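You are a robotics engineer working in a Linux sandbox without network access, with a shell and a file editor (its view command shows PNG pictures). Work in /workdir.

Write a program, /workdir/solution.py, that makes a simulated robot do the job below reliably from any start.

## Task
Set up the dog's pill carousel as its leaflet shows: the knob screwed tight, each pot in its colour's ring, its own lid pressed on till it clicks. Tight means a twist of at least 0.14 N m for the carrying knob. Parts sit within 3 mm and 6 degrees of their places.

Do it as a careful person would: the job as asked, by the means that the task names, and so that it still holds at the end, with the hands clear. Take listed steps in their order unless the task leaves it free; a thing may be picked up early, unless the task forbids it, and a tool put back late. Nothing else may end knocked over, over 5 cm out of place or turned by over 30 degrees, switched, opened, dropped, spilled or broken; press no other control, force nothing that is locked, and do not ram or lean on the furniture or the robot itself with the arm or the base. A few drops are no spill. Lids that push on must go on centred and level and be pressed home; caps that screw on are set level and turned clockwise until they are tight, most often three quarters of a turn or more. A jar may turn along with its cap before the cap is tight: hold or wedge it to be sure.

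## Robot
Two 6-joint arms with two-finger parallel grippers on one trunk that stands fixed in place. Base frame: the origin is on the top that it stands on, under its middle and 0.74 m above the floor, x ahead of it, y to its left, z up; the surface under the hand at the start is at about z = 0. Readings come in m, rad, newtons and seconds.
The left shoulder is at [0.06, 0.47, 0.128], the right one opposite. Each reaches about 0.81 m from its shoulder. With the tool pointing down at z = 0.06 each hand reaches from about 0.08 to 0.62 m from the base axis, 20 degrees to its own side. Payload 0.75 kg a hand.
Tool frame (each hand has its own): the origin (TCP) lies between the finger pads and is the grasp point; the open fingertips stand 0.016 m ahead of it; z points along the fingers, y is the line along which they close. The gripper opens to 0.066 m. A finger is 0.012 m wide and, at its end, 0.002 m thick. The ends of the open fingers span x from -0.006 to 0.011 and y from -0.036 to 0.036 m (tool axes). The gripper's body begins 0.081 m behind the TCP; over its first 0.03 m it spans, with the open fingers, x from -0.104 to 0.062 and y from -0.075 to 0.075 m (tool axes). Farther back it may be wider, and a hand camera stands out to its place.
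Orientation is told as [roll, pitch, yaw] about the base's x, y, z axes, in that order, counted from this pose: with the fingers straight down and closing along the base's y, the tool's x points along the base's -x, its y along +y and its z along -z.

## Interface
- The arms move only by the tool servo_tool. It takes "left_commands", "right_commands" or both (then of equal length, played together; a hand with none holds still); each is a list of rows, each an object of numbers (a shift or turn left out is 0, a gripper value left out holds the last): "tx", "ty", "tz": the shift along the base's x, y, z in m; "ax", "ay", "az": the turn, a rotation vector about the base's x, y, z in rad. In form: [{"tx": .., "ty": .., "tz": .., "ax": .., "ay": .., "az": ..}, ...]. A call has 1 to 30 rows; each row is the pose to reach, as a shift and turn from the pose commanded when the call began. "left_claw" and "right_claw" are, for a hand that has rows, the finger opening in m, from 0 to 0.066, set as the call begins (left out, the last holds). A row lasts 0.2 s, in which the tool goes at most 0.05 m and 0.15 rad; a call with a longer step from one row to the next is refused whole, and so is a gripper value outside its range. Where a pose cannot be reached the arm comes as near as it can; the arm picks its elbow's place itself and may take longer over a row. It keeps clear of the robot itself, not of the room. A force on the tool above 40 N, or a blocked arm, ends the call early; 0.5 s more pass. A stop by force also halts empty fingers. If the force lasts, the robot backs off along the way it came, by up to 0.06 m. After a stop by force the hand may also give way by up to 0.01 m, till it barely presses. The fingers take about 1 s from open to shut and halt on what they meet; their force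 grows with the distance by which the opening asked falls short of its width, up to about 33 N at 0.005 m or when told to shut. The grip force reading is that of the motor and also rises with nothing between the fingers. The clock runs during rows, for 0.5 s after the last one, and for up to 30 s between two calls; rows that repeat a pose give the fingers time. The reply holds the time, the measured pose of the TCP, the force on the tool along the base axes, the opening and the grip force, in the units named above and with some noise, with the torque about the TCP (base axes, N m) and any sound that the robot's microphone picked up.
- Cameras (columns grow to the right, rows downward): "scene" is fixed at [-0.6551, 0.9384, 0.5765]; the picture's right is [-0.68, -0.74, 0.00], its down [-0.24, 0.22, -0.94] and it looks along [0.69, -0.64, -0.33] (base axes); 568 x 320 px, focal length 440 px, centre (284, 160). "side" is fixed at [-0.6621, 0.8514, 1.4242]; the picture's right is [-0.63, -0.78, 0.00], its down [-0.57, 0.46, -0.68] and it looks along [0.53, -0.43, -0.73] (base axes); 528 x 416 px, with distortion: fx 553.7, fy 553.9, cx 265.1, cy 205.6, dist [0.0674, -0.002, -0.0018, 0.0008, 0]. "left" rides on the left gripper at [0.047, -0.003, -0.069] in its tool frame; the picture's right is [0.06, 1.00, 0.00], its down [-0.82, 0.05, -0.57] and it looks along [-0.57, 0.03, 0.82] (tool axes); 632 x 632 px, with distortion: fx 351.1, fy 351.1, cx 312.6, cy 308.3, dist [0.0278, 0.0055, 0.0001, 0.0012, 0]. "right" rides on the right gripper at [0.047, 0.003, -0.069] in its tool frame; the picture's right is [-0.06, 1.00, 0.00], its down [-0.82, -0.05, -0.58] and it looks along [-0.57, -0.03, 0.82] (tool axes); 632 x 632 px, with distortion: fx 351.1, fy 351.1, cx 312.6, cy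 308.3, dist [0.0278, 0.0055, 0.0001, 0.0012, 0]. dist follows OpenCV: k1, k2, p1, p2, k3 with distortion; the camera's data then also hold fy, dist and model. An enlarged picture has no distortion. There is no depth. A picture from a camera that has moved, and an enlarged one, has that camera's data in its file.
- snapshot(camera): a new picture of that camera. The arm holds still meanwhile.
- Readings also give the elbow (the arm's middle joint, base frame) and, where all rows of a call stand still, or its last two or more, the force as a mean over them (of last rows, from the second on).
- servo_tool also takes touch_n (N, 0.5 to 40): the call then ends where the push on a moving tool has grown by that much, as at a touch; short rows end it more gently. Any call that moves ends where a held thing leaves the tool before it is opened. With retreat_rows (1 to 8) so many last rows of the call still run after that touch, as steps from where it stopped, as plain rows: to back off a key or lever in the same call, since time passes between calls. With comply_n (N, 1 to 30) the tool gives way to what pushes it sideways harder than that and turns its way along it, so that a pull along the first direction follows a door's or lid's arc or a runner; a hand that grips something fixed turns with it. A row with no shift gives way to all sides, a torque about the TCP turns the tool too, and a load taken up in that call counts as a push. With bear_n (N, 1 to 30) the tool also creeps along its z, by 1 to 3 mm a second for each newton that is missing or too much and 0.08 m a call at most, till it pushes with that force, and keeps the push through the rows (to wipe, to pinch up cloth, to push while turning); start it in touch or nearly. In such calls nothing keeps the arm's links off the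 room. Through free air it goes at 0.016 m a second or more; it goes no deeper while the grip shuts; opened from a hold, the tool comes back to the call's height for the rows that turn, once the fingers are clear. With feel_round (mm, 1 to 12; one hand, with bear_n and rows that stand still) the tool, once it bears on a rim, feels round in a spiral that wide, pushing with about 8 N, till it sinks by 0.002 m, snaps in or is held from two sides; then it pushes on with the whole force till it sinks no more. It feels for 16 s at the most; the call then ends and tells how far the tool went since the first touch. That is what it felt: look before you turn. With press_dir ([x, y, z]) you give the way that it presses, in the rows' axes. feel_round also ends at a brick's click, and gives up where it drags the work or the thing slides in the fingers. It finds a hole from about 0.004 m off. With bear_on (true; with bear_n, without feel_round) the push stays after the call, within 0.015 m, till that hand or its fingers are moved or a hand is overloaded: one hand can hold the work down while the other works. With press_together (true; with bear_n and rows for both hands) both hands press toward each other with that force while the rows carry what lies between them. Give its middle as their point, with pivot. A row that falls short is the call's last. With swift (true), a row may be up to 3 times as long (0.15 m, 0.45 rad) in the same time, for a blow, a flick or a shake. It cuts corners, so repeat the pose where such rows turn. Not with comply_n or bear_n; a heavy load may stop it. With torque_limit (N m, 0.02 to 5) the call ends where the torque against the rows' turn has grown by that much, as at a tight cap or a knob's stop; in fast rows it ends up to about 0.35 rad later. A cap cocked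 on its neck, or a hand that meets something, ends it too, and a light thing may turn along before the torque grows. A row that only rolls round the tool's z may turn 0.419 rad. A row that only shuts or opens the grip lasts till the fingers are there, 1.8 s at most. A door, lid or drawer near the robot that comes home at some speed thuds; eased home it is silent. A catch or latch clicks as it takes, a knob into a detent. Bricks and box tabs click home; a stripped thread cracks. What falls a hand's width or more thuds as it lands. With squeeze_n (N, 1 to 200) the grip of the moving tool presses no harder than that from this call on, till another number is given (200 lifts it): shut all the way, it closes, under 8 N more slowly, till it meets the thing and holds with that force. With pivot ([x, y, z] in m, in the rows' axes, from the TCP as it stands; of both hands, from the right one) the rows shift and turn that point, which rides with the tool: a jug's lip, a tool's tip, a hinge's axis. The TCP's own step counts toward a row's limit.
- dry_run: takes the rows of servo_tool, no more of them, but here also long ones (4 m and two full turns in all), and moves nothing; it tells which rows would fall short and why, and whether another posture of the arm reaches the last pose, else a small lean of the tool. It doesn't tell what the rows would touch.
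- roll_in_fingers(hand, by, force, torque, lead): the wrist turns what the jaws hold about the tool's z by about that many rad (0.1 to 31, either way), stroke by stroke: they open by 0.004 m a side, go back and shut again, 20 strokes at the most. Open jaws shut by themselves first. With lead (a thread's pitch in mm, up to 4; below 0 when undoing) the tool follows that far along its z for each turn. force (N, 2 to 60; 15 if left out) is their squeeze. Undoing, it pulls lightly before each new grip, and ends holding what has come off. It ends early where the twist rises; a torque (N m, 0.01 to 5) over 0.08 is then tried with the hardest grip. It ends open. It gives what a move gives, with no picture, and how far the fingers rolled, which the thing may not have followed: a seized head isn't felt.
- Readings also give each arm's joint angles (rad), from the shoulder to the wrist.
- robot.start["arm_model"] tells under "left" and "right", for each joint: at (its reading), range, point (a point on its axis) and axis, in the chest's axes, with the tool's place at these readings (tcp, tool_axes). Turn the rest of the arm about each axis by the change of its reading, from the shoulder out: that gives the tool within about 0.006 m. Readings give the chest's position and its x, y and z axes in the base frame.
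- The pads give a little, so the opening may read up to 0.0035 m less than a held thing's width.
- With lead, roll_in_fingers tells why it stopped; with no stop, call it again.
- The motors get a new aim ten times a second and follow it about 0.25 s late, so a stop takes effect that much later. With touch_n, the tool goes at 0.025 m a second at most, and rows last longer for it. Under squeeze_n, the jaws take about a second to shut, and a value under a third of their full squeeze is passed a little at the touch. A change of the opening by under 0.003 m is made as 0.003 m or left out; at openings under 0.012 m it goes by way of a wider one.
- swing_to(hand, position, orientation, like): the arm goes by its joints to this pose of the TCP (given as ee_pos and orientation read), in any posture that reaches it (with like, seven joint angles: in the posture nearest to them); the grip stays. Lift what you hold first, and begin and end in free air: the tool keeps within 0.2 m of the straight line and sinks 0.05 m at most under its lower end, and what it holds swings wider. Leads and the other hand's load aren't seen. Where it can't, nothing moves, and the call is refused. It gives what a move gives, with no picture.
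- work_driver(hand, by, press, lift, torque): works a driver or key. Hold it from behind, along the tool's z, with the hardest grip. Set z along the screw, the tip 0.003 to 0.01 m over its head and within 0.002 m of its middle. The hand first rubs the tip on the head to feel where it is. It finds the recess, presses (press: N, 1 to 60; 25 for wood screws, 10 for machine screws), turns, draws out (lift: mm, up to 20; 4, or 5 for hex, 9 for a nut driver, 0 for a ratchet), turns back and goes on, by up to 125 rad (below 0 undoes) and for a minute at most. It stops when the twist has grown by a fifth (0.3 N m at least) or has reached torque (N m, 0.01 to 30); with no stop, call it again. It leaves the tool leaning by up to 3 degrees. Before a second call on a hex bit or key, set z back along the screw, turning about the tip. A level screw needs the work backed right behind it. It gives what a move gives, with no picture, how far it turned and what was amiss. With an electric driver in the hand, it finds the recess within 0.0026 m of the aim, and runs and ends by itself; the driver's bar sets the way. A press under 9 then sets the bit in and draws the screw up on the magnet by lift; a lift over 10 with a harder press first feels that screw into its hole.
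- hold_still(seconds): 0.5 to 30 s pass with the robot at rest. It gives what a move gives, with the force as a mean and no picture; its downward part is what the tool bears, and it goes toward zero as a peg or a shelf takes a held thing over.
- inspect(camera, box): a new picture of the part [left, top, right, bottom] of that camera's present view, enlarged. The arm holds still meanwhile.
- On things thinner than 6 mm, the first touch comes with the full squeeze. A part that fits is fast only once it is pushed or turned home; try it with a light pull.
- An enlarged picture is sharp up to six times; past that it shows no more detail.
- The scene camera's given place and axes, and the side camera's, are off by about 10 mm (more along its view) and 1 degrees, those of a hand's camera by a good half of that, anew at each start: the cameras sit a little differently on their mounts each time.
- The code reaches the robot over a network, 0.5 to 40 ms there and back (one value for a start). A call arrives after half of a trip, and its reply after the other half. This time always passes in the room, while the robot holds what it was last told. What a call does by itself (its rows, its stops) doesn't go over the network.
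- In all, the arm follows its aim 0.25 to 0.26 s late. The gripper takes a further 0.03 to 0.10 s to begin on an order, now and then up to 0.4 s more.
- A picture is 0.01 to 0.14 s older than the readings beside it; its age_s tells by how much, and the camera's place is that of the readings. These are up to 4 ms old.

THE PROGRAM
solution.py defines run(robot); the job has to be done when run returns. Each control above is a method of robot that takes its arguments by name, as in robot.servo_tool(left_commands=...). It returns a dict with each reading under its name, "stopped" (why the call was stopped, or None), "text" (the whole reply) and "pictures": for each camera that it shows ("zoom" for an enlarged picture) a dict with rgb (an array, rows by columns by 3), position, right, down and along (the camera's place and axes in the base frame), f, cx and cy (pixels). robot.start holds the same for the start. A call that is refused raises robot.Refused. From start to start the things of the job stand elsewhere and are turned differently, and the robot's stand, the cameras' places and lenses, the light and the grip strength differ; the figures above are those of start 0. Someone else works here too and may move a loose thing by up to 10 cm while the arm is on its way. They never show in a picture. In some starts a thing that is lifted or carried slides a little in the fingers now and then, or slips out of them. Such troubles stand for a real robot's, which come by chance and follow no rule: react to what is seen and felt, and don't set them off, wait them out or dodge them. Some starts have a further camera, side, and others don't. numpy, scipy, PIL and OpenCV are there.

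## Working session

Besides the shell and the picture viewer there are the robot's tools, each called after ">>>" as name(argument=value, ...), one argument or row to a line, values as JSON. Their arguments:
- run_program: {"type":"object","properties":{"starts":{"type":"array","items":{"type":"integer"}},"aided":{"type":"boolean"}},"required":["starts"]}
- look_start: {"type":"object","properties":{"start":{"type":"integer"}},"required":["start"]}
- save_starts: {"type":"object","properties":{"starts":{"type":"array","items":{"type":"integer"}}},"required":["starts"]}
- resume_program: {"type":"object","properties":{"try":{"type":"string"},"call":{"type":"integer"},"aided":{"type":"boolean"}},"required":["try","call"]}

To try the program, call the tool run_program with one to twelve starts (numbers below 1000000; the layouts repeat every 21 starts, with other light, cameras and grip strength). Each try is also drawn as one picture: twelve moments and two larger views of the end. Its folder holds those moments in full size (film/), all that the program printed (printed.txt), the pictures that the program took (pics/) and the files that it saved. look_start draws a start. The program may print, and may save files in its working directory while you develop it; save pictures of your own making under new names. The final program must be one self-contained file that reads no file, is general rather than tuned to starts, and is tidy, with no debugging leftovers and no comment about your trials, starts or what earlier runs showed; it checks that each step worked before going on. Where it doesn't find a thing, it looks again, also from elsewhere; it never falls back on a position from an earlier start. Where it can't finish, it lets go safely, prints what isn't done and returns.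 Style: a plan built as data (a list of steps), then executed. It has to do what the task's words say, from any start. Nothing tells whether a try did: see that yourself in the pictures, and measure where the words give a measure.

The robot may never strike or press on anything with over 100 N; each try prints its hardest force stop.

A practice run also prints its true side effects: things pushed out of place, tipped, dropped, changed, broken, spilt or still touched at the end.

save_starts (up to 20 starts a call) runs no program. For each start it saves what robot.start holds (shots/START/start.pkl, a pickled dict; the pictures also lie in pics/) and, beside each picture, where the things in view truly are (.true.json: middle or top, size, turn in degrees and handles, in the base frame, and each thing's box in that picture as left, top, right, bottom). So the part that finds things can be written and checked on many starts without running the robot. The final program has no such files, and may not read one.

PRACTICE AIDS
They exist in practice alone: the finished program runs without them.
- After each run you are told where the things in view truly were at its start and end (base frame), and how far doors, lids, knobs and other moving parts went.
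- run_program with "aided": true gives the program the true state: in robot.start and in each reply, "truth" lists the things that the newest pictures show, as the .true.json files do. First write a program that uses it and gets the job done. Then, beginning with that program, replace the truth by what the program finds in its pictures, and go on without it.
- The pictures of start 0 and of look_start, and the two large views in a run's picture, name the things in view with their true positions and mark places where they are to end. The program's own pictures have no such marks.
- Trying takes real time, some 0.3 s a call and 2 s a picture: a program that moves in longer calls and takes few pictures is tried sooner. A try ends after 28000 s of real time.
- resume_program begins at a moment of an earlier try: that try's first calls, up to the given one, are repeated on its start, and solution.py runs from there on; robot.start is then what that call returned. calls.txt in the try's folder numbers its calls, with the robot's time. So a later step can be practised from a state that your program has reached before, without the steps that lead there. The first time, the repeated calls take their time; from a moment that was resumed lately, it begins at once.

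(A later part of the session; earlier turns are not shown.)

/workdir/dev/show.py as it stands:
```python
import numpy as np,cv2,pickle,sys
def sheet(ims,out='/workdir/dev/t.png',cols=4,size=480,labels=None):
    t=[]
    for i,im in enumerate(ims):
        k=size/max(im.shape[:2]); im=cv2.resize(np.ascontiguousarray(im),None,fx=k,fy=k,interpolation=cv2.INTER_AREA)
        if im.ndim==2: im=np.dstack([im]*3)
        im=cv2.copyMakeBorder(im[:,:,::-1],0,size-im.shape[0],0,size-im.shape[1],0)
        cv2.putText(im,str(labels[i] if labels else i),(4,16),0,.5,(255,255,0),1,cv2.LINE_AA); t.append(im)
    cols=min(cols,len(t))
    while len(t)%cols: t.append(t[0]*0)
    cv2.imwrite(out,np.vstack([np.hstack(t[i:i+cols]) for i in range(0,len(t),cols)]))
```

>>> run_program(
  starts=[1,2,4,6,9,10,11,13,14,15,16,17],
)

```text
start 1: the program ran to its end; ended at 1798 s after 997 calls; force stops 0; side effects: none; picture: runs/035_start1/film.png
truly, at the start (base frame, m): pill carousel base middle [0.235, -0.142, 0.016], turned 104.0 degrees; day pot middle [0.392, 0.124, 0.017], turned 34.0 degrees; day pot middle [0.476, -0.13, 0.017], turned -72.0 degrees; day pot middle [0.18, 0.1, 0.017], turned 56.0 degrees; day pot middle [0.257, 0.054, 0.017], turned -180.0 degrees; day pot middle [0.415, -0.263, 0.017], turned 26.0 degrees; day pot middle [0.323, 0.243, 0.017], turned 128.0 degrees; day pot middle [0.308, 0.115, 0.017], turned 123.0 degrees; day lid middle [0.041, -0.32, 0.006], turned 164.0 degrees; day lid middle [0.525, -0.493, 0.006], turned 19.0 degrees; day lid middle [0.432, -0.504, 0.006], turned -145.0 degrees; day lid middle [0.27, -0.428, 0.006], turned -90.0 degrees; day lid middle [0.488, -0.401, 0.006], turned -132.0 degrees;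 day lid middle [0.336, -0.345, 0.006], turned -52.0 degrees; day lid middle [0.323, -0.596, 0.006], turned 176.0 degrees; carrying knob middle [0.214, -0.328, 0.017], turned -52.0 degrees
truly, at the end (base frame, m): pill carousel base middle [0.235, -0.145, 0.016], turned 102.0 degrees; day pot middle [0.058, -0.032, 0.018], turned -18.0 degrees; day pot middle [0.188, -0.106, 0.037], turned 98.0 degrees; day pot middle [0.236, -0.084, 0.037], turned 59.0 degrees; day pot middle [0.283, -0.107, 0.037], turned 41.0 degrees; day pot middle [0.294, -0.16, 0.037], turned 153.0 degrees; day pot middle [0.26, -0.2, 0.037], turned 108.0 degrees; day pot middle [0.207, -0.199, 0.037], turned 68.0 degrees; day lid middle [0.041, -0.32, 0.006], turned 164.0 degrees; day lid middle [0.188, -0.106, 0.051], turned -2.0 degrees; day lid middle [0.236, -0.084, 0.051], turned 96.0 degrees; day lid middle [0.283, -0.107, 0.051], turned 89.0 degrees; day lid middle [0.409, -0.209, 0.006], turned 119.0 degrees; day lid middle [0.26, -0.2, 0.051], turned 19.0 degrees; day lid middle [0.207, -0.199, 0.051], turned -112.0 degrees; carrying knob middle [0.235, -0.145, 0.06], turned -58.0 degrees
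seat the red pot: the red pot has slipped
seat the red pot: there is no good grip on the red pot
seat the red pot: there is no good grip on the red pot
seat the red pot: there is no good grip on the red pot
seat the red pot: there is no good grip on the red pot
seat the red pot: there is no good grip on the red pot
press the blue lid on: the right arm was stopped: stopped in row 9 (right hand): the held thing left the tool; the commanded pose is now the measured one
press the blue lid on: the blue lid does not go in
press the blue lid on: the blue lid does not go in
press the blue lid on: the blue lid does not go in
press the blue lid on: the blue lid does not go in
press the blue lid on: the blue lid does not go in
Not done: seat the red pot; press the blue lid on; press the red lid on; check the blue pot and lid; check the red pot and lid

start 2: the program ran to its end; ended at 1877 s after 1093 calls; force stops 0; side effects: none; picture: runs/035_start2/film.png
truly, at the start (base frame, m): pill carousel base middle [0.318, -0.156, 0.016], turned 89.0 degrees; day pot middle [0.401, 0.061, 0.017], turned -178.0 degrees; day pot middle [0.243, 0.018, 0.017], turned 36.0 degrees; day pot middle [0.397, 0.125, 0.017], turned 102.0 degrees; day pot middle [0.332, 0.013, 0.017], turned -122.0 degrees; day pot middle [0.374, -0.326, 0.017], turned -153.0 degrees; day pot middle [0.166, 0.108, 0.017], turned 87.0 degrees; day pot middle [0.074, -0.109, 0.017], turned -78.0 degrees; day lid middle [0.273, -0.422, 0.006], turned 23.0 degrees; day lid middle [0.444, -0.497, 0.006], turned 46.0 degrees; day lid middle [0.493, -0.125, 0.006], turned -162.0 degrees; day lid middle [0.439, -0.394, 0.006], turned -99.0 degrees; day lid middle [0.319, -0.548, 0.006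], turned -25.0 degrees; day lid middle [0.051, -0.221, 0.006], turned 114.0 degrees; day lid middle [0.354, -0.393, 0.006], turned -5.0 degrees; carrying knob middle [0.203, -0.437, 0.017], turned -95.0 degrees
truly, at the end (base frame, m): pill carousel base middle [0.318, -0.156, 0.016], turned 89.0 degrees; day pot middle [0.257, -0.155, 0.037], turned 64.0 degrees; day pot middle [0.281, -0.108, 0.037], turned -68.0 degrees; day pot middle [0.333, -0.097, 0.037], turned -114.0 degrees; day pot middle [0.374, -0.131, 0.037], turned -4.0 degrees; day pot middle [0.373, -0.184, 0.037], turned -20.0 degrees; day pot middle [0.33, -0.216, 0.037], turned 92.0 degrees; day pot middle [0.279, -0.203, 0.037], turned -82.0 degrees; day lid middle [0.257, -0.155, 0.051], turned -8.0 degrees; day lid middle [0.281, -0.108, 0.051], turned -25.0 degrees; day lid middle [0.333, -0.097, 0.051], turned -4.0 degrees; day lid middle [0.374, -0.131, 0.051], turned 69.0 degrees; day lid middle [0.373, -0.184, 0.051], turned 122.0 degrees; day lid middle [0.14, -0.113, 0.006], turned 100.0 degrees; day lid middle [0.279, -0.203, 0.051], turned 52.0 degrees; carrying knob middle [0.318, -0.156, 0.06], turned -89.0 degrees
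screw the knob tight: the knob has slipped
seat the pink pot: the pink pot has moved
seat the yellow pot: the yellow pot has slipped
seat the yellow pot: the yellow pot has moved
press the purple lid on: the purple lid has slipped
press the purple lid on: the purple lid has slipped
press the purple lid on: something is in the way of the purple lid
press the purple lid on: the purple lid has moved
press the purple lid on: the purple lid does not go in
press the purple lid on: the purple lid does not go in
press the pink lid on: the pink lid is not where it was
press the pink lid on: the pink lid is not where it was
press the pink lid on: the pink lid is not where it was
press the pink lid on: the pink lid is not where it was
Not done: press the purple lid on; check the purple pot and lid

start 4: the program ran to its end; ended at 1426 s after 822 calls; force stops 0; side effects: none; picture: runs/035_start4/film.png
truly, at the start (base frame, m): pill carousel base middle [0.338, -0.072, 0.016], turned 93.0 degrees; day pot middle [0.521, -0.022, 0.017], turned 12.0 degrees; day pot middle [0.515, 0.271, 0.017], turned -101.0 degrees; day pot middle [0.596, 0.155, 0.017], turned 89.0 degrees; day pot middle [0.181, 0.169, 0.017], turned -141.0 degrees; day pot middle [0.157, 0.279, 0.017], turned -1.0 degrees; day pot middle [0.098, 0.002, 0.017], turned -143.0 degrees; day pot middle [0.302, 0.15, 0.017], turned -176.0 degrees; day lid middle [0.524, -0.133, 0.006], turned 51.0 degrees; day lid middle [0.046, -0.132, 0.006], turned 37.0 degrees; day lid middle [0.434, -0.296, 0.006], turned 141.0 degrees; day lid middle [0.424, -0.402, 0.006], turned 111.0 degrees; day lid middle [0.19, -0.275, 0.006], turned 0.0 degrees; day lid middle [0.278, -0.424, 0.006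], turned 18.0 degrees; day lid middle [0.126, -0.083, 0.006], turned -109.0 degrees; carrying knob middle [0.311, -0.283, 0.017], turned 56.0 degrees
truly, at the end (base frame, m): pill carousel base middle [0.337, -0.07, 0.016], turned 92.0 degrees; day pot middle [0.275, -0.073, 0.037], turned -16.0 degrees; day pot middle [0.297, -0.024, 0.037], turned -148.0 degrees; day pot middle [0.348, -0.01, 0.037], turned 61.0 degrees; day pot middle [0.391, -0.042, 0.037], turned -78.0 degrees; day pot middle [0.392, -0.095, 0.037], turned 71.0 degrees; day pot middle [0.352, -0.13, 0.037], turned -82.0 degrees; day pot middle [0.3, -0.119, 0.037], turned 87.0 degrees; day lid middle [0.275, -0.073, 0.051], turned -177.0 degrees; day lid middle [0.297, -0.024, 0.051], turned -111.0 degrees; day lid middle [0.348, -0.01, 0.051], turned -26.0 degrees; day lid middle [0.391, -0.042, 0.051], turned -77.0 degrees; day lid middle [0.392, -0.095, 0.051], turned 72.0 degrees; day lid middle [0.352, -0.13, 0.051], turned 91.0 degrees; day lid middle [0.3, -0.119, 0.051], turned 176.0 degrees; carrying knob middle [0.337, -0.07, 0.06], turned -173.0 degrees
screw the knob tight: the knob has slipped
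seat the yellow pot: the yellow pot has slipped
press the pink lid on: the pink lid has slipped
The pill carousel is set up.

start 6: the program ran to its end; ended at 1923 s after 1045 calls; force stops 0; side effects: none; picture: runs/035_start6/film.png
truly, at the start (base frame, m): pill carousel base middle [0.323, -0.066, 0.016], turned -91.0 degrees; day pot middle [0.422, 0.224, 0.017], turned -135.0 degrees; day pot middle [0.404, 0.3, 0.017], turned 79.0 degrees; day pot middle [0.194, 0.296, 0.017], turned -53.0 degrees; day pot middle [0.205, 0.231, 0.017], turned 4.0 degrees; day pot middle [0.071, 0.134, 0.017], turned 62.0 degrees; day pot middle [0.377, 0.157, 0.017], turned 151.0 degrees; day pot middle [0.223, 0.176, 0.017], turned 178.0 degrees; day lid middle [0.436, -0.313, 0.006], turned 17.0 degrees; day lid middle [0.423, -0.384, 0.006], turned -116.0 degrees; day lid middle [0.442, -0.526, 0.006], turned 169.0 degrees; day lid middle [0.494, -0.208, 0.006], turned 143.0 degrees; day lid middle [0.485, -0.072, 0.006], turned 117.0 degrees; day lid middle [0.056, -0.194, 0.006], turned 14.0 degrees; day lid middle [0.266, -0.244, 0.006], turned -22.0 degrees; carrying knob middle [0.142, -0.171, 0.017], turned -75.0 degrees
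truly, at the end (base frame, m): pill carousel base middle [0.322, -0.064, 0.016], turned -93.0 degrees; day pot middle [0.383, -0.067, 0.037], turned -108.0 degrees; day pot middle [0.358, -0.114, 0.037], turned 57.0 degrees; day pot middle [0.305, -0.123, 0.037], turned -101.0 degrees; day pot middle [0.265, -0.088, 0.037], turned -89.0 degrees; day pot middle [0.268, -0.035, 0.037], turned 98.0 degrees; day pot middle [0.311, -0.004, 0.037], turned -64.0 degrees; day pot middle [0.362, -0.018, 0.037], turned 99.0 degrees; day lid middle [0.383, -0.067, 0.051], turned 145.0 degrees; day lid middle [0.358, -0.114, 0.051], turned -31.0 degrees; day lid middle [0.305, -0.123, 0.051], turned -134.0 degrees; day lid middle [0.265, -0.088, 0.051], turned 79.0 degrees; day lid middle [0.268, -0.035, 0.051], turned 18.0 degrees; day lid middle [0.323, 0.115, 0.006], turned -34.0 degrees; day lid middle [0.362, -0.018, 0.051], turned 131.0 degrees; carrying knob middle [0.322, -0.064, 0.06], turned -148.0 degrees
screw the knob tight: the knob has slipped
screw the knob tight: the right arm has no clear way
seat the purple pot: the purple pot has slipped
press the purple lid on: the purple lid has slipped
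press the purple lid on: the purple lid does not go in
press the purple lid on: the purple lid is not where it was
press the purple lid on: the purple lid has moved
press the purple lid on: the purple lid does not go in
press the purple lid on: the purple lid does not go in
Not done: press the purple lid on; check the purple pot and lid

start 9: the program ran to its end; ended at 2265 s after 1195 calls; force stops 0; side effects: none; picture: runs/035_start9/film.png
truly, at the start (base frame, m): pill carousel base middle [0.363, 0.016, 0.016], turned -5.0 degrees; day pot middle [0.118, 0.216, 0.017], turned -159.0 degrees; day pot middle [0.227, -0.164, 0.017], turned -158.0 degrees; day pot middle [0.116, 0.29, 0.017], turned 122.0 degrees; day pot middle [0.489, 0.203, 0.017], turned -126.0 degrees; day pot middle [0.26, 0.188, 0.017], turned 81.0 degrees; day pot middle [0.329, 0.173, 0.017], turned -111.0 degrees; day pot middle [0.249, 0.421, 0.017], turned -166.0 degrees; day lid middle [0.4, -0.2, 0.006], turned 180.0 degrees; day lid middle [0.385, -0.358, 0.006], turned -106.0 degrees; day lid middle [0.298, -0.151, 0.006], turned -20.0 degrees; day lid middle [0.172, -0.265, 0.006], turned -60.0 degrees; day lid middle [0.24, -0.228, 0.006], turned -6.0 degrees; day lid middle [0.152, -0.072, 0.006], turned -51.0 degrees; day lid middle [0.321, -0.243, 0.006], turned 86.0 degrees; carrying knob middle [0.452, -0.295, 0.017], turned -80.0 degrees
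truly, at the end (base frame, m): pill carousel base middle [0.294, 0.009, 0.016], turned -8.0 degrees; day pot middle [0.303, 0.07, 0.037], turned 174.0 degrees; day pot middle [0.347, 0.04, 0.037], turned -45.0 degrees; day pot middle [0.351, -0.013, 0.037], turned -75.0 degrees; day pot middle [0.312, -0.049, 0.037], turned -94.0 degrees; day pot middle [0.26, -0.041, 0.037], turned 172.0 degrees; day pot middle [0.233, 0.005, 0.037], turned -57.0 degrees; day pot middle [0.252, 0.054, 0.037], turned 150.0 degrees; day lid middle [0.303, 0.07, 0.051], turned -36.0 degrees; day lid middle [0.347, 0.04, 0.051], turned -34.0 degrees; day lid middle [0.351, -0.013, 0.051], turned 59.0 degrees; day lid middle [0.312, -0.049, 0.051], turned -37.0 degrees; day lid middle [0.26, -0.041, 0.051], turned 27.0 degrees; day lid middle [0.233, 0.005, 0.051], turned 41.0 degrees; day lid middle [0.118, 0.146, 0.006], turned 115.0 degrees; carrying knob middle [0.294, 0.009, 0.06], turned 60.0 degrees
screw the knob tight: the knob has slipped
seat the yellow pot: the yellow pot has slipped
press the purple lid on: the purple lid has slipped
press the pink lid on: the pink lid has slipped
press the pink lid on: the pink lid does not go in
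press the pink lid on: the pink lid does not go in
press the pink lid on: the pink lid does not go in
press the pink lid on: the pink lid does not go in
press the pink lid on: the pink lid does not go in
Not done: press the pink lid on; check the pink pot and lid

start 10: the program ran to its end; ended at 1905 s after 1080 calls; force stops 0; side effects: none; picture: runs/035_start10/film.png
truly, at the start (base frame, m): pill carousel base middle [0.221, -0.055, 0.016], turned -104.0 degrees; day pot middle [0.09, 0.261, 0.017], turned 124.0 degrees; day pot middle [0.41, -0.025, 0.017], turned 94.0 degrees; day pot middle [0.437, 0.22, 0.017], turned -78.0 degrees; day pot middle [0.018, 0.126, 0.017], turned -9.0 degrees; day pot middle [0.407, -0.112, 0.017], turned 178.0 degrees; day pot middle [0.182, 0.17, 0.017], turned 103.0 degrees; day pot middle [0.253, 0.251, 0.017], turned -176.0 degrees; day lid middle [0.028, -0.318, 0.006], turned -161.0 degrees; day lid middle [0.312, -0.495, 0.006], turned 180.0 degrees; day lid middle [0.242, -0.273, 0.006], turned 93.0 degrees; day lid middle [0.02, -0.16, 0.006], turned 96.0 degrees; day lid middle [0.363, -0.256, 0.006], turned 145.0 degrees; day lid middle [0.14, -0.252, 0.006], turned -54.0 degrees; day lid middle [0.17, -0.349, 0.006], turned -167.0 degrees; carrying knob middle [0.443, -0.348, 0.017], turned -137.0 degrees
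truly, at the end (base frame, m): pill carousel base middle [0.221, -0.055, 0.016], turned -104.0 degrees; day pot middle [0.28, -0.07, 0.037], turned 150.0 degrees; day pot middle [0.246, -0.111, 0.037], turned 22.0 degrees; day pot middle [0.193, -0.11, 0.037], turned 169.0 degrees; day pot middle [0.161, -0.068, 0.037], turned 71.0 degrees; day pot middle [0.174, -0.017, 0.037], turned 13.0 degrees; day pot middle [0.222, 0.006, 0.037], turned 88.0 degrees; day pot middle [0.269, -0.019, 0.037], turned 79.0 degrees; day lid middle [0.28, -0.07, 0.051], turned -126.0 degrees; day lid middle [0.356, -0.355, 0.006], turned -25.0 degrees; day lid middle [0.193, -0.11, 0.051], turned 79.0 degrees; day lid middle [0.161, -0.068, 0.051], turned 12.0 degrees; day lid middle [0.174, -0.017, 0.051], turned 80.0 degrees; day lid middle [0.222, 0.006, 0.051], turned 171.0 degrees; day lid middle [0.269, -0.019, 0.051], turned -32.0 degrees; carrying knob middle [0.221, -0.055, 0.06], turned 99.0 degrees
screw the knob tight: the knob has slipped
seat the orange pot: the orange pot has slipped
press the orange lid on: the orange lid has slipped
press the orange lid on: the orange lid has slipped
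press the orange lid on: the orange lid does not go in
press the orange lid on: the orange lid does not go in
press the orange lid on: the orange lid does not go in
press the orange lid on: the orange lid does not go in
Not done: press the orange lid on; check the orange pot and lid

start 11: the program ran to its end; ended at 1669 s after 976 calls; force stops 0; side effects: none; picture: runs/035_start11/film.png
truly, at the start (base frame, m): pill carousel base middle [0.221, -0.077, 0.016], turned 50.0 degrees; day pot middle [0.119, 0.178, 0.017], turned -135.0 degrees; day pot middle [0.499, -0.016, 0.017], turned -128.0 degrees; day pot middle [0.208, 0.263, 0.017], turned 25.0 degrees; day pot middle [0.536, 0.156, 0.017], turned 84.0 degrees; day pot middle [0.283, 0.215, 0.017], turned 132.0 degrees; day pot middle [0.365, 0.193, 0.017], turned 57.0 degrees; day pot middle [0.429, 0.126, 0.017], turned -111.0 degrees; day lid middle [0.406, -0.384, 0.006], turned -134.0 degrees; day lid middle [0.484, -0.157, 0.006], turned -36.0 degrees; day lid middle [0.341, -0.482, 0.006], turned -83.0 degrees; day lid middle [0.366, -0.295, 0.006], turned 179.0 degrees; day lid middle [0.05, -0.299, 0.006], turned -103.0 degrees; day lid middle [0.43, -0.293, 0.006], turned 1.0 degrees; day lid middle [0.183, -0.283, 0.006], turned -41.0 degrees; carrying knob middle [0.452, -0.535, 0.017], turned -50.0 degrees
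truly, at the end (base frame, m): pill carousel base middle [0.22, -0.081, 0.016], turned 48.0 degrees; day pot middle [0.175, -0.041, 0.037], turned -116.0 degrees; day pot middle [0.223, -0.02, 0.037], turned 100.0 degrees; day pot middle [0.27, -0.046, 0.037], turned -79.0 degrees; day pot middle [0.279, -0.098, 0.037], turned -77.0 degrees; day pot middle [0.244, -0.138, 0.037], turned -149.0 degrees; day pot middle [0.191, -0.135, 0.037], turned -94.0 degrees; day pot middle [0.16, -0.092, 0.037], turned -19.0 degrees; day lid middle [0.175, -0.041, 0.051], turned 153.0 degrees; day lid middle [0.223, -0.02, 0.051], turned 123.0 degrees; day lid middle [0.27, -0.046, 0.051], turned 110.0 degrees; day lid middle [0.279, -0.098, 0.051], turned -74.0 degrees; day lid middle [0.244, -0.138, 0.051], turned -95.0 degrees; day lid middle [0.191, -0.135, 0.051], turned 59.0 degrees; day lid middle [0.16, -0.092, 0.051], turned -112.0 degrees; carrying knob middle [0.22, -0.081, 0.06], turned 85.0 degrees
screw the knob tight: the knob has slipped
seat the pink pot: the pink pot has slipped
seat the pink pot: something is in the way of the pink pot
seat the blue pot: the blue pot has moved
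press the pink lid on: the pink lid is not home
press the pink lid on: the pink lid is not home
press the pink lid on: the pink lid is not home
press the pink lid on: the pink lid is not home
press the pink lid on: the pink lid is not home
press the pink lid on: the pink lid is not home
Not done: press the pink lid on; check the pink pot and lid

start 13: the program ran to its end; ended at 1545 s after 910 calls; force stops 0; side effects: none; picture: runs/035_start13/film.png
truly, at the start (base frame, m): pill carousel base middle [0.2, -0.12, 0.016], turned -91.0 degrees; day pot middle [0.352, 0.049, 0.017], turned -21.0 degrees; day pot middle [0.326, 0.134, 0.017], turned 154.0 degrees; day pot middle [0.154, 0.112, 0.017], turned -23.0 degrees; day pot middle [0.24, 0.171, 0.017], turned 50.0 degrees; day pot middle [0.21, 0.045, 0.017], turned 82.0 degrees; day pot middle [0.019, 0.153, 0.017], turned -47.0 degrees; day pot middle [0.384, -0.107, 0.017], turned -155.0 degrees; day lid middle [0.385, -0.281, 0.006], turned 114.0 degrees; day lid middle [0.129, -0.584, 0.006], turned -61.0 degrees; day lid middle [0.244, -0.343, 0.006], turned -171.0 degrees; day lid middle [0.305, -0.487, 0.006], turned 66.0 degrees; day lid middle [0.401, -0.405, 0.006], turned 179.0 degrees; day lid middle [0.309, -0.401, 0.006], turned 82.0 degrees; day lid middle [0.163, -0.358, 0.006], turned -88.0 degrees; carrying knob middle [0.214, -0.444, 0.017], turned -114.0 degrees
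truly, at the end (base frame, m): pill carousel base middle [0.2, -0.121, 0.016], turned -90.0 degrees; day pot middle [0.261, -0.122, 0.037], turned 69.0 degrees; day pot middle [0.238, -0.169, 0.037], turned -164.0 degrees; day pot middle [0.186, -0.181, 0.037], turned -14.0 degrees; day pot middle [0.145, -0.147, 0.037], turned 39.0 degrees; day pot middle [0.145, -0.094, 0.037], turned 9.0 degrees; day pot middle [0.187, -0.062, 0.037], turned -67.0 degrees; day pot middle [0.238, -0.074, 0.037], turned -24.0 degrees; day lid middle [0.261, -0.122, 0.051], turned 122.0 degrees; day lid middle [0.238, -0.169, 0.051], turned 55.0 degrees; day lid middle [0.186, -0.181, 0.051], turned -150.0 degrees; day lid middle [0.178, -0.127, 0.041], turned 120.0 degrees; day lid middle [0.145, -0.094, 0.051], turned 179.0 degrees; day lid middle [0.187, -0.062, 0.051], turned -28.0 degrees; day lid middle [0.238, -0.074, 0.051], turned 61.0 degrees; carrying knob middle [0.2, -0.121, 0.06], turned -56.0 degrees
screw the knob tight: the knob has slipped
seat the blue pot: the blue pot has slipped
seat the blue pot: the blue pot is not where it was
seat the blue pot: the blue pot has moved
seat the blue pot: the blue pot has moved
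press the orange lid on: the orange lid has slipped
press the green lid on: the green lid has slipped
press the green lid on: there is no good grip on the green lid
press the green lid on: there is no good grip on the green lid
press the green lid on: there is no good grip on the green lid
press the green lid on: there is no good grip on the green lid
press the green lid on: there is no good grip on the green lid
Not done: press the green lid on; check the green pot and lid

start 14: the program ran to its end; ended at 1702 s after 935 calls; force stops 0; side effects: none; picture: runs/035_start14/film.png
truly, at the start (base frame, m): pill carousel base middle [0.182, -0.095, 0.016], turned -98.0 degrees; day pot middle [0.186, 0.173, 0.017], turned -72.0 degrees; day pot middle [-0.103, 0.175, 0.017], turned 172.0 degrees; day pot middle [0.108, 0.194, 0.017], turned -157.0 degrees; day pot middle [0.444, 0.191, 0.017], turned -70.0 degrees; day pot middle [-0.094, 0.078, 0.017], turned 14.0 degrees; day pot middle [0.363, 0.216, 0.017], turned -89.0 degrees; day pot middle [0.1, 0.072, 0.017], turned -90.0 degrees; day lid middle [0.352, -0.115, 0.006], turned -138.0 degrees; day lid middle [0.21, -0.279, 0.006], turned -91.0 degrees; day lid middle [0.038, -0.317, 0.006], turned -73.0 degrees; day lid middle [0.003, -0.169, 0.006], turned -110.0 degrees; day lid middle [0.317, -0.4, 0.006], turned -43.0 degrees; day lid middle [0.186, 0.076, 0.006], turned 130.0 degrees; day lid middle [0.229, -0.441, 0.006], turned -162.0 degrees; carrying knob middle [0.33, -0.316, 0.017], turned -148.0 degrees
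truly, at the end (base frame, m): pill carousel base middle [0.182, -0.095, 0.016], turned -98.0 degrees; day pot middle [0.243, -0.103, 0.037], turned 28.0 degrees; day pot middle [0.214, -0.147, 0.037], turned -87.0 degrees; day pot middle [0.161, -0.153, 0.037], turned -143.0 degrees; day pot middle [0.124, -0.115, 0.037], turned 75.0 degrees; day pot middle [0.131, -0.061, 0.037], turned -134.0 degrees; day pot middle [0.176, -0.034, 0.037], turned -157.0 degrees; day pot middle [0.226, -0.053, 0.037], turned -146.0 degrees; day lid middle [0.243, -0.103, 0.051], turned -76.0 degrees; day lid middle [0.214, -0.147, 0.051], turned -47.0 degrees; day lid middle [0.161, -0.153, 0.051], turned -145.0 degrees; day lid middle [0.124, -0.115, 0.051], turned 174.0 degrees; day lid middle [0.131, -0.061, 0.051], turned -70.0 degrees; day lid middle [0.176, -0.034, 0.051], turned 141.0 degrees; day lid middle [0.226, -0.053, 0.051], turned 111.0 degrees; carrying knob middle [0.182, -0.095, 0.06], turned 45.0 degrees
screw the knob tight: the knob has slipped
seat the pink pot: the pink pot has slipped
press the pink lid on: the pink lid has slipped
press the pink lid on: there is no good grip on the pink lid
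The pill carousel is set up.

start 15: the program ran to its end; ended at 1894 s after 1040 calls; force stops 0; side effects: none; picture: runs/035_start15/film.png
truly, at the start (base frame, m): pill carousel base middle [0.341, -0.046, 0.016], turned -90.0 degrees; day pot middle [0.353, 0.119, 0.017], turned -139.0 degrees; day pot middle [0.53, 0.186, 0.017], turned -72.0 degrees; day pot middle [0.249, 0.191, 0.017], turned 157.0 degrees; day pot middle [0.506, 0.077, 0.017], turned -163.0 degrees; day pot middle [0.162, -0.138, 0.017], turned -100.0 degrees; day pot middle [0.442, 0.189, 0.017], turned 19.0 degrees; day pot middle [0.317, 0.234, 0.017], turned -110.0 degrees; day lid middle [0.346, -0.335, 0.006], turned -14.0 degrees; day lid middle [0.326, -0.265, 0.006], turned -80.0 degrees; day lid middle [0.212, -0.433, 0.006], turned -79.0 degrees; day lid middle [0.169, -0.234, 0.006], turned -125.0 degrees; day lid middle [0.515, -0.285, 0.006], turned 80.0 degrees; day lid middle [0.112, -0.309, 0.006], turned 31.0 degrees; day lid middle [0.473, -0.48, 0.006], turned 135.0 degrees; carrying knob middle [0.415, -0.213, 0.017], turned 148.0 degrees
truly, at the end (base frame, m): pill carousel base middle [0.341, -0.045, 0.016], turned -90.0 degrees; day pot middle [0.402, -0.045, 0.037], turned -91.0 degrees; day pot middle [0.379, -0.092, 0.037], turned -139.0 degrees; day pot middle [0.328, -0.105, 0.037], turned -92.0 degrees; day pot middle [0.286, -0.072, 0.037], turned -139.0 degrees; day pot middle [0.286, -0.019, 0.037], turned 171.0 degrees; day pot middle [0.327, 0.014, 0.037], turned -32.0 degrees; day pot middle [0.378, 0.002, 0.037], turned 149.0 degrees; day lid middle [0.402, -0.045, 0.051], turned 76.0 degrees; day lid middle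 [0.294, -0.268, 0.006], turned -64.0 degrees; day lid middle [0.328, -0.105, 0.051], turned -49.0 degrees; day lid middle [0.286, -0.072, 0.051], turned 166.0 degrees; day lid middle [0.286, -0.019, 0.051], turned 102.0 degrees; day lid middle [0.327, 0.014, 0.051], turned -138.0 degrees; day lid middle [0.378, 0.002, 0.051], turned -16.0 degrees; carrying knob middle [0.341, -0.045, 0.06], turned -43.0 degrees
seat the yellow pot: the yellow pot has moved
seat the yellow pot: the left arm was stopped: stopped in row 1 (left hand): the held thing left the tool; the commanded pose is now the measured one
seat the yellow pot: the yellow pot has slipped
press the orange lid on: the orange lid has slipped
press the orange lid on: the orange lid has slipped
press the orange lid on: the orange lid does not go in
press the orange lid on: the orange lid does not go in
press the orange lid on: the orange lid does not go in
press the orange lid on: the orange lid does not go in
Not done: press the orange lid on; check the orange pot and lid

start 16: the program ran to its end; ended at 2196 s after 1184 calls; force stops 0; side effects: none; picture: runs/035_start16/film.png
truly, at the start (base frame, m): pill carousel base middle [0.378, -0.073, 0.016], turned 102.0 degrees; day pot middle [0.482, 0.184, 0.017], turned 14.0 degrees; day pot middle [0.236, 0.181, 0.017], turned 73.0 degrees; day pot middle [0.302, 0.113, 0.017], turned -39.0 degrees; day pot middle [0.148, 0.1, 0.017], turned 122.0 degrees; day pot middle [0.382, 0.284, 0.017], turned 25.0 degrees; day pot middle [0.246, 0.308, 0.017], turned 152.0 degrees; day pot middle [0.385, 0.162, 0.017], turned 40.0 degrees; day lid middle [0.475, -0.347, 0.006], turned 73.0 degrees; day lid middle [0.338, -0.304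, 0.006], turned -17.0 degrees; day lid middle [0.125, -0.106, 0.006], turned 41.0 degrees; day lid middle [0.493, -0.416, 0.006], turned -162.0 degrees; day lid middle [0.125, -0.192, 0.006], turned -65.0 degrees; day lid middle [0.12, -0.297, 0.006], turned 134.0 degrees; day lid middle [0.366, -0.519, 0.006], turned -119.0 degrees; carrying knob middle [0.198, -0.398, 0.016], turned 94.0 degrees
truly, at the end (base frame, m): pill carousel base middle [0.378, -0.074, 0.016], turned 102.0 degrees; day pot middle [0.318, -0.086, 0.037], turned -75.0 degrees; day pot middle [0.33, -0.035, 0.037], turned 83.0 degrees; day pot middle [0.378, -0.013, 0.037], turned -51.0 degrees; day pot middle [0.426, -0.037, 0.037], turned 55.0 degrees; day pot middle [0.437, -0.089, 0.037], turned 37.0 degrees; day pot middle [0.403, -0.129, 0.037], turned 143.0 degrees; day pot middle [0.35, -0.129, 0.037], turned -61.0 degrees; day lid middle [0.318, -0.086, 0.051], turned 54.0 degrees; day lid middle [0.33, -0.035, 0.051], turned -105.0 degrees; day lid middle [0.204, -0.094, 0.006], turned -14.0 degrees; day lid middle [0.426, -0.037, 0.051], turned 73.0 degrees; day lid middle [0.437, -0.089, 0.051], turned 47.0 degrees; day lid middle [0.403, -0.129, 0.051], turned 16.0 degrees; day lid middle [0.35, -0.129, 0.051], turned -67.0 degrees; carrying knob middle [0.378, -0.074, 0.06], turned 129.0 degrees
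screw the knob tight: the knob has slipped
seat the pink pot: the pink pot has slipped
seat the pink pot: the pink pot is not where it was
seat the pink pot: the pink pot is not where it was
press the red lid on: the red lid has slipped
press the red lid on: there is no good grip on the red lid
press the yellow lid on: the yellow lid has slipped
press the yellow lid on: there is no good grip on the yellow lid
press the yellow lid on: the yellow lid does not go in
press the yellow lid on: the yellow lid does not go in
press the yellow lid on: the yellow lid does not go in
press the yellow lid on: the yellow lid does not go in
Not done: press the yellow lid on; check the yellow pot and lid

start 17: the program ran to its end; ended at 1601 s after 895 calls; force stops 0; side effects: none; picture: runs/035_start17/film.png
truly, at the start (base frame, m): pill carousel base middle [0.252, -0.083, 0.016], turned -84.0 degrees; day pot middle [0.121, 0.248, 0.017], turned -142.0 degrees; day pot middle [0.338, 0.167, 0.017], turned 33.0 degrees; day pot middle [0.313, 0.244, 0.017], turned -43.0 degrees; day pot middle [0.32, 0.097, 0.017], turned 43.0 degrees; day pot middle [0.4, 0.076, 0.017], turned 68.0 degrees; day pot middle [0.2, 0.088, 0.017], turned -59.0 degrees; day pot middle [0.195, 0.24, 0.017], turned 59.0 degrees; day lid middle [0.386, -0.365, 0.006], turned -145.0 degrees; day lid middle [0.24, -0.397, 0.006], turned 174.0 degrees; day lid middle [0.007, -0.245, 0.006], turned -133.0 degrees; day lid middle [0.416, -0.534, 0.006], turned 113.0 degrees; day lid middle [0.413, -0.156, 0.006], turned 100.0 degrees; day lid middle [0.304, -0.368, 0.006], turned -175.0 degrees; day lid middle [0.261, -0.515, 0.006], turned -171.0 degrees; carrying knob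 middle [0.344, -0.276, 0.017], turned 138.0 degrees
truly, at the end (base frame, m): pill carousel base middle [0.252, -0.083, 0.016], turned -85.0 degrees; day pot middle [0.312, -0.077, 0.037], turned 11.0 degrees; day pot middle [0.295, -0.127, 0.037], turned 149.0 degrees; day pot middle [0.243, -0.144, 0.037], turned 7.0 degrees; day pot middle [0.2, -0.115, 0.037], turned 98.0 degrees; day pot middle [0.195, -0.062, 0.037], turned 91.0 degrees; day pot middle [0.233, -0.026, 0.037], turned -75.0 degrees; day pot middle [0.285, -0.032, 0.037], turned -25.0 degrees; day lid middle [0.312, -0.077, 0.051], turned 0.0 degrees; day lid middle [0.295, -0.127, 0.051], turned -100.0 degrees; day lid middle [0.243, -0.144, 0.051], turned -177.0 degrees; day lid middle [0.2, -0.115, 0.051], turned 128.0 degrees; day lid middle [0.195, -0.062, 0.051], turned 24.0 degrees; day lid middle [0.352, 0.381, 0.006], turned 110.0 degrees; day lid middle [0.285, -0.032, 0.051], turned 50.0 degrees; carrying knob middle [0.252, -0.083, 0.06], turned 66.0 degrees
screw the knob tight: the knob has slipped
screw the knob tight: the knob is not where it was
press the purple lid on: the purple lid has slipped
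press the purple lid on: the purple lid is not where it was
press the purple lid on: the purple lid is not where it was
press the purple lid on: the purple lid sits askew
press the purple lid on: the purple lid does not go in
press the purple lid on: the purple lid is not where it was
Not done: press the purple lid on; check the purple pot and lid
```

```bash
cd /workdir/runs; for n in 1 2 6 9 10 11 13 15 16 17 4 14; do echo "=== $n"; grep -E ">>>|TROUBLE|  found (the)|relay" 035_start$n/out.txt | sed -e 's/ q \[\[.*//' | cut -c1-190 | grep -iE "lid" | head -14; done
```

```text
=== 1
TROUBLE press the blue lid on the right arm was stopped: stopped in row 9 (right hand): the held thing left the tool; the commanded pose is now the measured one 903.8 
  #498  found the blue lid [ 0.475 -0.382  0.006] [ 0. -0.  1.] 0.83
TROUBLE press the blue lid on the blue lid does not go in 1026.7 
TROUBLE press the blue lid on the blue lid does not go in 1136.2 
TROUBLE press the blue lid on the blue lid does not go in 1250.0 
TROUBLE press the blue lid on the blue lid does not go in 1350.8 
TROUBLE press the blue lid on the blue lid does not go in 1463.2 
=== 2
>>> drop the purple lid [ 0.273 -0.198  0.123] [-0.01 -0.    1.  ]
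TROUBLE press the purple lid on the purple lid has slipped 1060.6 
  #592  found the purple lid [ 0.273 -0.173  0.048] [-0.62  0.77 -0.14] 0.82
the purple lid relay right 4.49 lean 0.9 at [ 0.273 -0.173  0.048] to [ 0.224 -0.001  0.022]
>>> drop the purple lid [ 0.313 -0.126  0.132] [0. 0. 1.]
TROUBLE press the purple lid on the purple lid has slipped 1126.1 
  #636  found the purple lid [ 0.307 -0.119  0.063] [ 0.07  0.98 -0.2 ] 0.83
the purple lid relay right 3.09 lean 1.72 at [ 0.307 -0.119  0.063] to [ 0.21  -0.003  0.031]
TROUBLE press the purple lid on something is in the way of the purple lid 1139.7 
the purple lid relay right 2.61 lean 2.17 at [ 0.308 -0.116  0.063] to [ 0.094 -0.177  0.028]
the purple lid relay right 0.1 lean 1.57 at [ 0.11  -0.181  0.021] to [0.133 0.031 0.031]
TROUBLE press the purple lid on the purple lid has moved 1205.3 
TROUBLE press the purple lid on the purple lid does not go in 1299.1 
TROUBLE press the purple lid on the purple lid does not go in 1435.1 
=== 6
>>> drop the purple lid [ 0.242 -0.015  0.082] [-0.  0.  1.]
TROUBLE press the purple lid on the purple lid has slipped 1111.7 
  #610  found the purple lid [0.2   0.007 0.006] [-0.29 -0.05  0.96] 0.91
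TROUBLE press the purple lid on the purple lid does not go in 1250.0 
>>> drop the purple lid [0.401 0.203 0.177] [ 0.04 -0.02  1.  ]
TROUBLE press the purple lid on the purple lid is not where it was 1281.7 
  #686  found the purple lid [0.388 0.209 0.021] [-0.94  0.33 -0.  ] 0.56
the purple lid relay left 1.25 lean 0.9 at [0.388 0.209 0.021] to [0.441 0.156 0.022]
TROUBLE press the purple lid on the purple lid has moved 1304.1 
TROUBLE press the purple lid on the purple lid does not go in 1425.5 
TROUBLE press the purple lid on the purple lid does not go in 1553.2 
=== 9
>>> drop the purple lid [ 0.149 -0.074  0.051] [ 0. -0.  1.]
TROUBLE press the purple lid on the purple lid has slipped 1063.0 
  #555  found the purple lid [ 0.149 -0.074  0.006] [-0. -0.  1.] 0.89
>>> drop the pink lid [ 0.307 -0.051  0.137] [ 0.   -0.01  1.  ]
TROUBLE press the pink lid on the pink lid has slipped 1169.4 
  #619  #621  found the pink lid [ 0.287 -0.021  0.045] [-0.06  1.    0.06] 0.87
the pink lid relay left 3.55 lean 0.9 at [ 0.287 -0.021  0.045] to [0.441 0.156 0.022]
TROUBLE press the pink lid on the pink lid does not go in 1381.3 
TROUBLE press the pink lid on the pink lid does not go in 1490.3 
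TROUBLE press the pink lid on the pink lid does not go in 1608.2 
TROUBLE press the pink lid on the pink lid does not go in 1729.7 
TROUBLE press the pink lid on the pink lid does not go in 1869.3 
the red lid relay right 0.0 lean 0.0 at [ 0.398 -0.197  0.006] to [ 0.11  -0.088  0.019]
the orange lid relay right 0.0 lean 0.0 at [ 0.385 -0.355  0.006] to [ 0.11  -0.088  0.019]
=== 10
>>> drop the orange lid [ 0.305 -0.5    0.053] [0. 0. 1.]
TROUBLE press the orange lid on the orange lid has slipped 1214.5 
  #690  #692  #695  #697  found the orange lid [ 0.252 -0.556  0.006] [ 0. -0.  1.] 0.96
>>> drop the orange lid [ 0.328 -0.249  0.093] [0.   0.01 1.  ]
TROUBLE press the orange lid on the orange lid has slipped 1258.0 
  #720  #722  found the orange lid [ 0.316 -0.242  0.006] [-0.  0.  1.] 0.99
TROUBLE press the orange lid on the orange lid does not go in 1379.3 
TROUBLE press the orange lid on the orange lid does not go in 1498.5 
TROUBLE press the orange lid on the orange lid does not go in 1613.2 
TROUBLE press the orange lid on the orange lid does not go in 1703.6 
=== 11
TROUBLE press the pink lid on the pink lid is not home 1176.0 
TROUBLE press the pink lid on the pink lid is not home 1205.1 
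TROUBLE press the pink lid on the pink lid is not home 1232.1 
TROUBLE press the pink lid on the pink lid is not home 1261.4 
TROUBLE press the pink lid on the pink lid is not home 1289.9 
TROUBLE press the pink lid on the pink lid is not home 1316.5 
=== 13
>>> drop the orange lid [ 0.294 -0.495  0.061] [-0.02 -0.01  1.  ]
TROUBLE press the orange lid on the orange lid has slipped 1331.6 
  #773  #775  #778  #780  found the orange lid [ 0.295 -0.49   0.006] [0. 0. 1.] 1.0
>>> drop the green lid [ 0.151 -0.148  0.12 ] [-0.  0.  1.]
TROUBLE press the green lid on the green lid has slipped 1471.6 
  #868  found the green lid [ 0.19  -0.123  0.032] [-0.16 -0.06 -0.98] 0.85
TROUBLE press the green lid on there is no good grip on the green lid 1480.6 
  #874  found the green lid [ 0.184 -0.125  0.038] [ 0.09 -0.   -1.  ] 0.86
TROUBLE press the green lid on there is no good grip on the green lid 1487.4 
  #880  found the green lid [ 0.182 -0.126  0.043] [ 0.84  0.41 -0.37] 0.78
TROUBLE press the green lid on there is no good grip on the green lid 1494.1 
  #886  found the green lid [ 0.183 -0.125  0.04 ] [ 0.14  0.03 -0.99] 0.73
TROUBLE press the green lid on there is no good grip on the green lid 1501.3 
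  #892  found the green lid [ 0.181 -0.126  0.043] [ 0.83  0.41 -0.38] 0.78
=== 15
>>> drop the orange lid [ 0.375 -0.109  0.089] [-0.   -0.01  1.  ]
TROUBLE press the orange lid on the orange lid has slipped 1214.2 
  #688  found the orange lid [ 0.354 -0.19   0.007] [-0.  0.  1.] 1.0
>>> drop the orange lid [ 0.354 -0.191  0.088] [-0.01 -0.    1.  ]
TROUBLE press the orange lid on the orange lid has slipped 1241.4 
  #712  found the orange lid [ 0.36  -0.179  0.007] [ 0. -0.  1.] 0.89
TROUBLE press the orange lid on the orange lid does not go in 1336.0 
TROUBLE press the orange lid on the orange lid does not go in 1460.1 
TROUBLE press the orange lid on the orange lid does not go in 1611.7 
TROUBLE press the orange lid on the orange lid does not go in 1750.0 
=== 16
>>> drop the red lid [ 0.427 -0.213  0.125] [-0.  0.  1.]
TROUBLE press the red lid on the red lid has slipped 1270.8 
  #717  found the red lid [ 0.744 -0.045  0.021] [ 0.62 -0.78 -0.  ] 0.57
TROUBLE press the red lid on there is no good grip on the red lid 1279.5 
  #723  #725  found the red lid [ 0.426 -0.211  0.006] [ 0. -0.  1.] 0.69
>>> drop the yellow lid [ 0.203 -0.04   0.132] [-0.07  0.01  1.  ]
TROUBLE press the yellow lid on the yellow lid has slipped 1418.3 
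  #823  #825  found the yellow lid [ 0.661 -0.09   0.021] [-0.32  0.95 -0.  ] 0.6
TROUBLE press the yellow lid on there is no good grip on the yellow lid 1431.7 
  #831  #833  #835  found the yellow lid [ 0.178 -0.032  0.006] [ 0. -0.  1.] 0.94
TROUBLE press the yellow lid on the yellow lid does not go in 1561.9 
TROUBLE press the yellow lid on the yellow lid does not go in 1708.1 
TROUBLE press the yellow lid on the yellow lid does not go in 1875.8 
TROUBLE press the yellow lid on the yellow lid does not go in 2016.9 
=== 17
>>> drop the purple lid [ 0.32  -0.307  0.133] [-0.01 -0.    1.  ]
TROUBLE press the purple lid on the purple lid has slipped 1043.5 
  #569  #571  #573  #575  found the purple lid [ 0.359 -0.353  0.006] [-0. -0.  1.] 0.78
TROUBLE press the purple lid on the purple lid is not where it was 1072.2 
  #587  found the purple lid [ 0.356 -0.361  0.006] [-0. -0.  1.] 0.58
TROUBLE press the purple lid on the purple lid is not where it was 1088.1 
  #599  found the purple lid [ 0.354 -0.357  0.006] [-0.  0.  1.] 0.74
TROUBLE press the purple lid on the purple lid sits askew 1139.0 
TROUBLE press the purple lid on the purple lid does not go in 1272.3 
>>> drop the purple lid [0.366 0.38  0.221] [0.   0.01 1.  ]
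TROUBLE press the purple lid on the purple lid is not where it was 1307.1 
=== 4
>>> drop the pink lid [ 0.14  -0.082  0.064] [0. 0. 1.]
TROUBLE press the pink lid on the pink lid has slipped 1095.4 
  #617  found the pink lid [ 0.142 -0.083  0.006] [0. 0. 1.] 0.6
=== 14
>>> drop the pink lid [ 0.279 -0.368  0.143] [ 0.11 -0.01  0.99]
TROUBLE press the pink lid on the pink lid has slipped 1319.2 
  #689  #691  #693  found the pink lid [ 0.573 -0.052  0.021] [-0.86  0.51  0.  ] 0.54
TROUBLE press the pink lid on there is no good grip on the pink lid 1335.8 
  #699  found the pink lid [ 0.275 -0.368  0.006] [-0. -0.  1.] 0.93
```

```bash
cd /workdir/dev; cat ov.py; cat crop.py; cat pp.py
```

```text
"""ov.py RUN call...: the program's pictures with what it believed drawn in"""
import sys
from core import *
from show import sheet
ims=[]
for c in sys.argv[2:]:
    R,arm,v=replay(sys.argv[1],int(c))
    im=overlay(v,R.bench.solids([arm.load]))
    if arm.load: overlay(v,arm.load.solids(v.tool@arm.in_hand),(255,255,255),im)
    ims.append(im)
sheet(ims,cols=2 if len(ims)<5 else 3,size=632 if len(ims)<5 else 520,labels=sys.argv[2:])
import sys,core
from core import *
from show import sheet
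core.log=lambda *a:None
ims=[];labs=[]
for a in sys.argv[1:]:
    run,c,kind,col=a.split(':'); run=os.path.basename(glob.glob(f'/workdir/runs/03[034]_start{run}')[0]); S=states(run)
    T=next(s for s in S if s[1]=='have the base within reach')[2]['parts'][kind,col]['pose']
    R,arm,v=replay(run,int(c)); part=R.bench.parts[kind,col]
    ff=v.fit(part.solids(),T,doubt_of(kind,T,.01),.008); print(a,len(list(R.bench.usual_poses(v,part))),round(ff.support,2),ff.count,part.looks_right(v,ff.pose))
    x,y=v.pixels(T[None,:3,3])[0].astype(int)+80
    im=cv2.copyMakeBorder((v.image*255).astype(np.uint8),80,80,80,80,0)
    m=cv2.copyMakeBorder(np.dstack([v.masks[col],v.masks['table'],v.silhouette(R.bench.fixtures,4)])*255,80,80,80,80,0)
    ims+=[im[y-70:y+70,x-70:x+70],m[y-70:y+70,x-70:x+70]]; labs+=[a,'']
sheet(ims,cols=6,size=250,labels=labs)
"""pp.py RUN t0 t1 [film files]: sheet of the program's pictures between two robot times"""
import sys,glob,cv2
from show import sheet
def pics(name):
    run=glob.glob(f'/workdir/runs/{name}')[0]
    fs=sorted((int(f.split('/')[-1].split('_')[0]),f) for f in glob.glob(run+'/pics/*.png')); fs=[f for n,f in fs if n>0]
    calls=[l.split() for l in open(run+'/calls.txt') if 'snapshot' in l]
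    calls=calls[len(calls)-len(fs):]
    return run,[(int(c[0]),float(c[1]),f) for c,f in zip(calls,fs)]
if __name__=='__main__':
    run,P=pics(sys.argv[1]); lo,hi=float(sys.argv[2]),float(sys.argv[3])
    P=[p for p in P if lo<=p[1]<=hi]
    extra=[f'{run}/film/{x}' for x in sys.argv[4:]]
    ims=[cv2.imread(f)[:,:,::-1] for f in [p[2] for p in P]+extra]
    sheet(ims,cols=3 if len(ims)<7 else 4,size=520 if len(ims)<7 else 400,labels=[f'{p[0]} {p[1]}s {p[2].split("/")[-1]}' for p in P]+sys.argv[4:])
```

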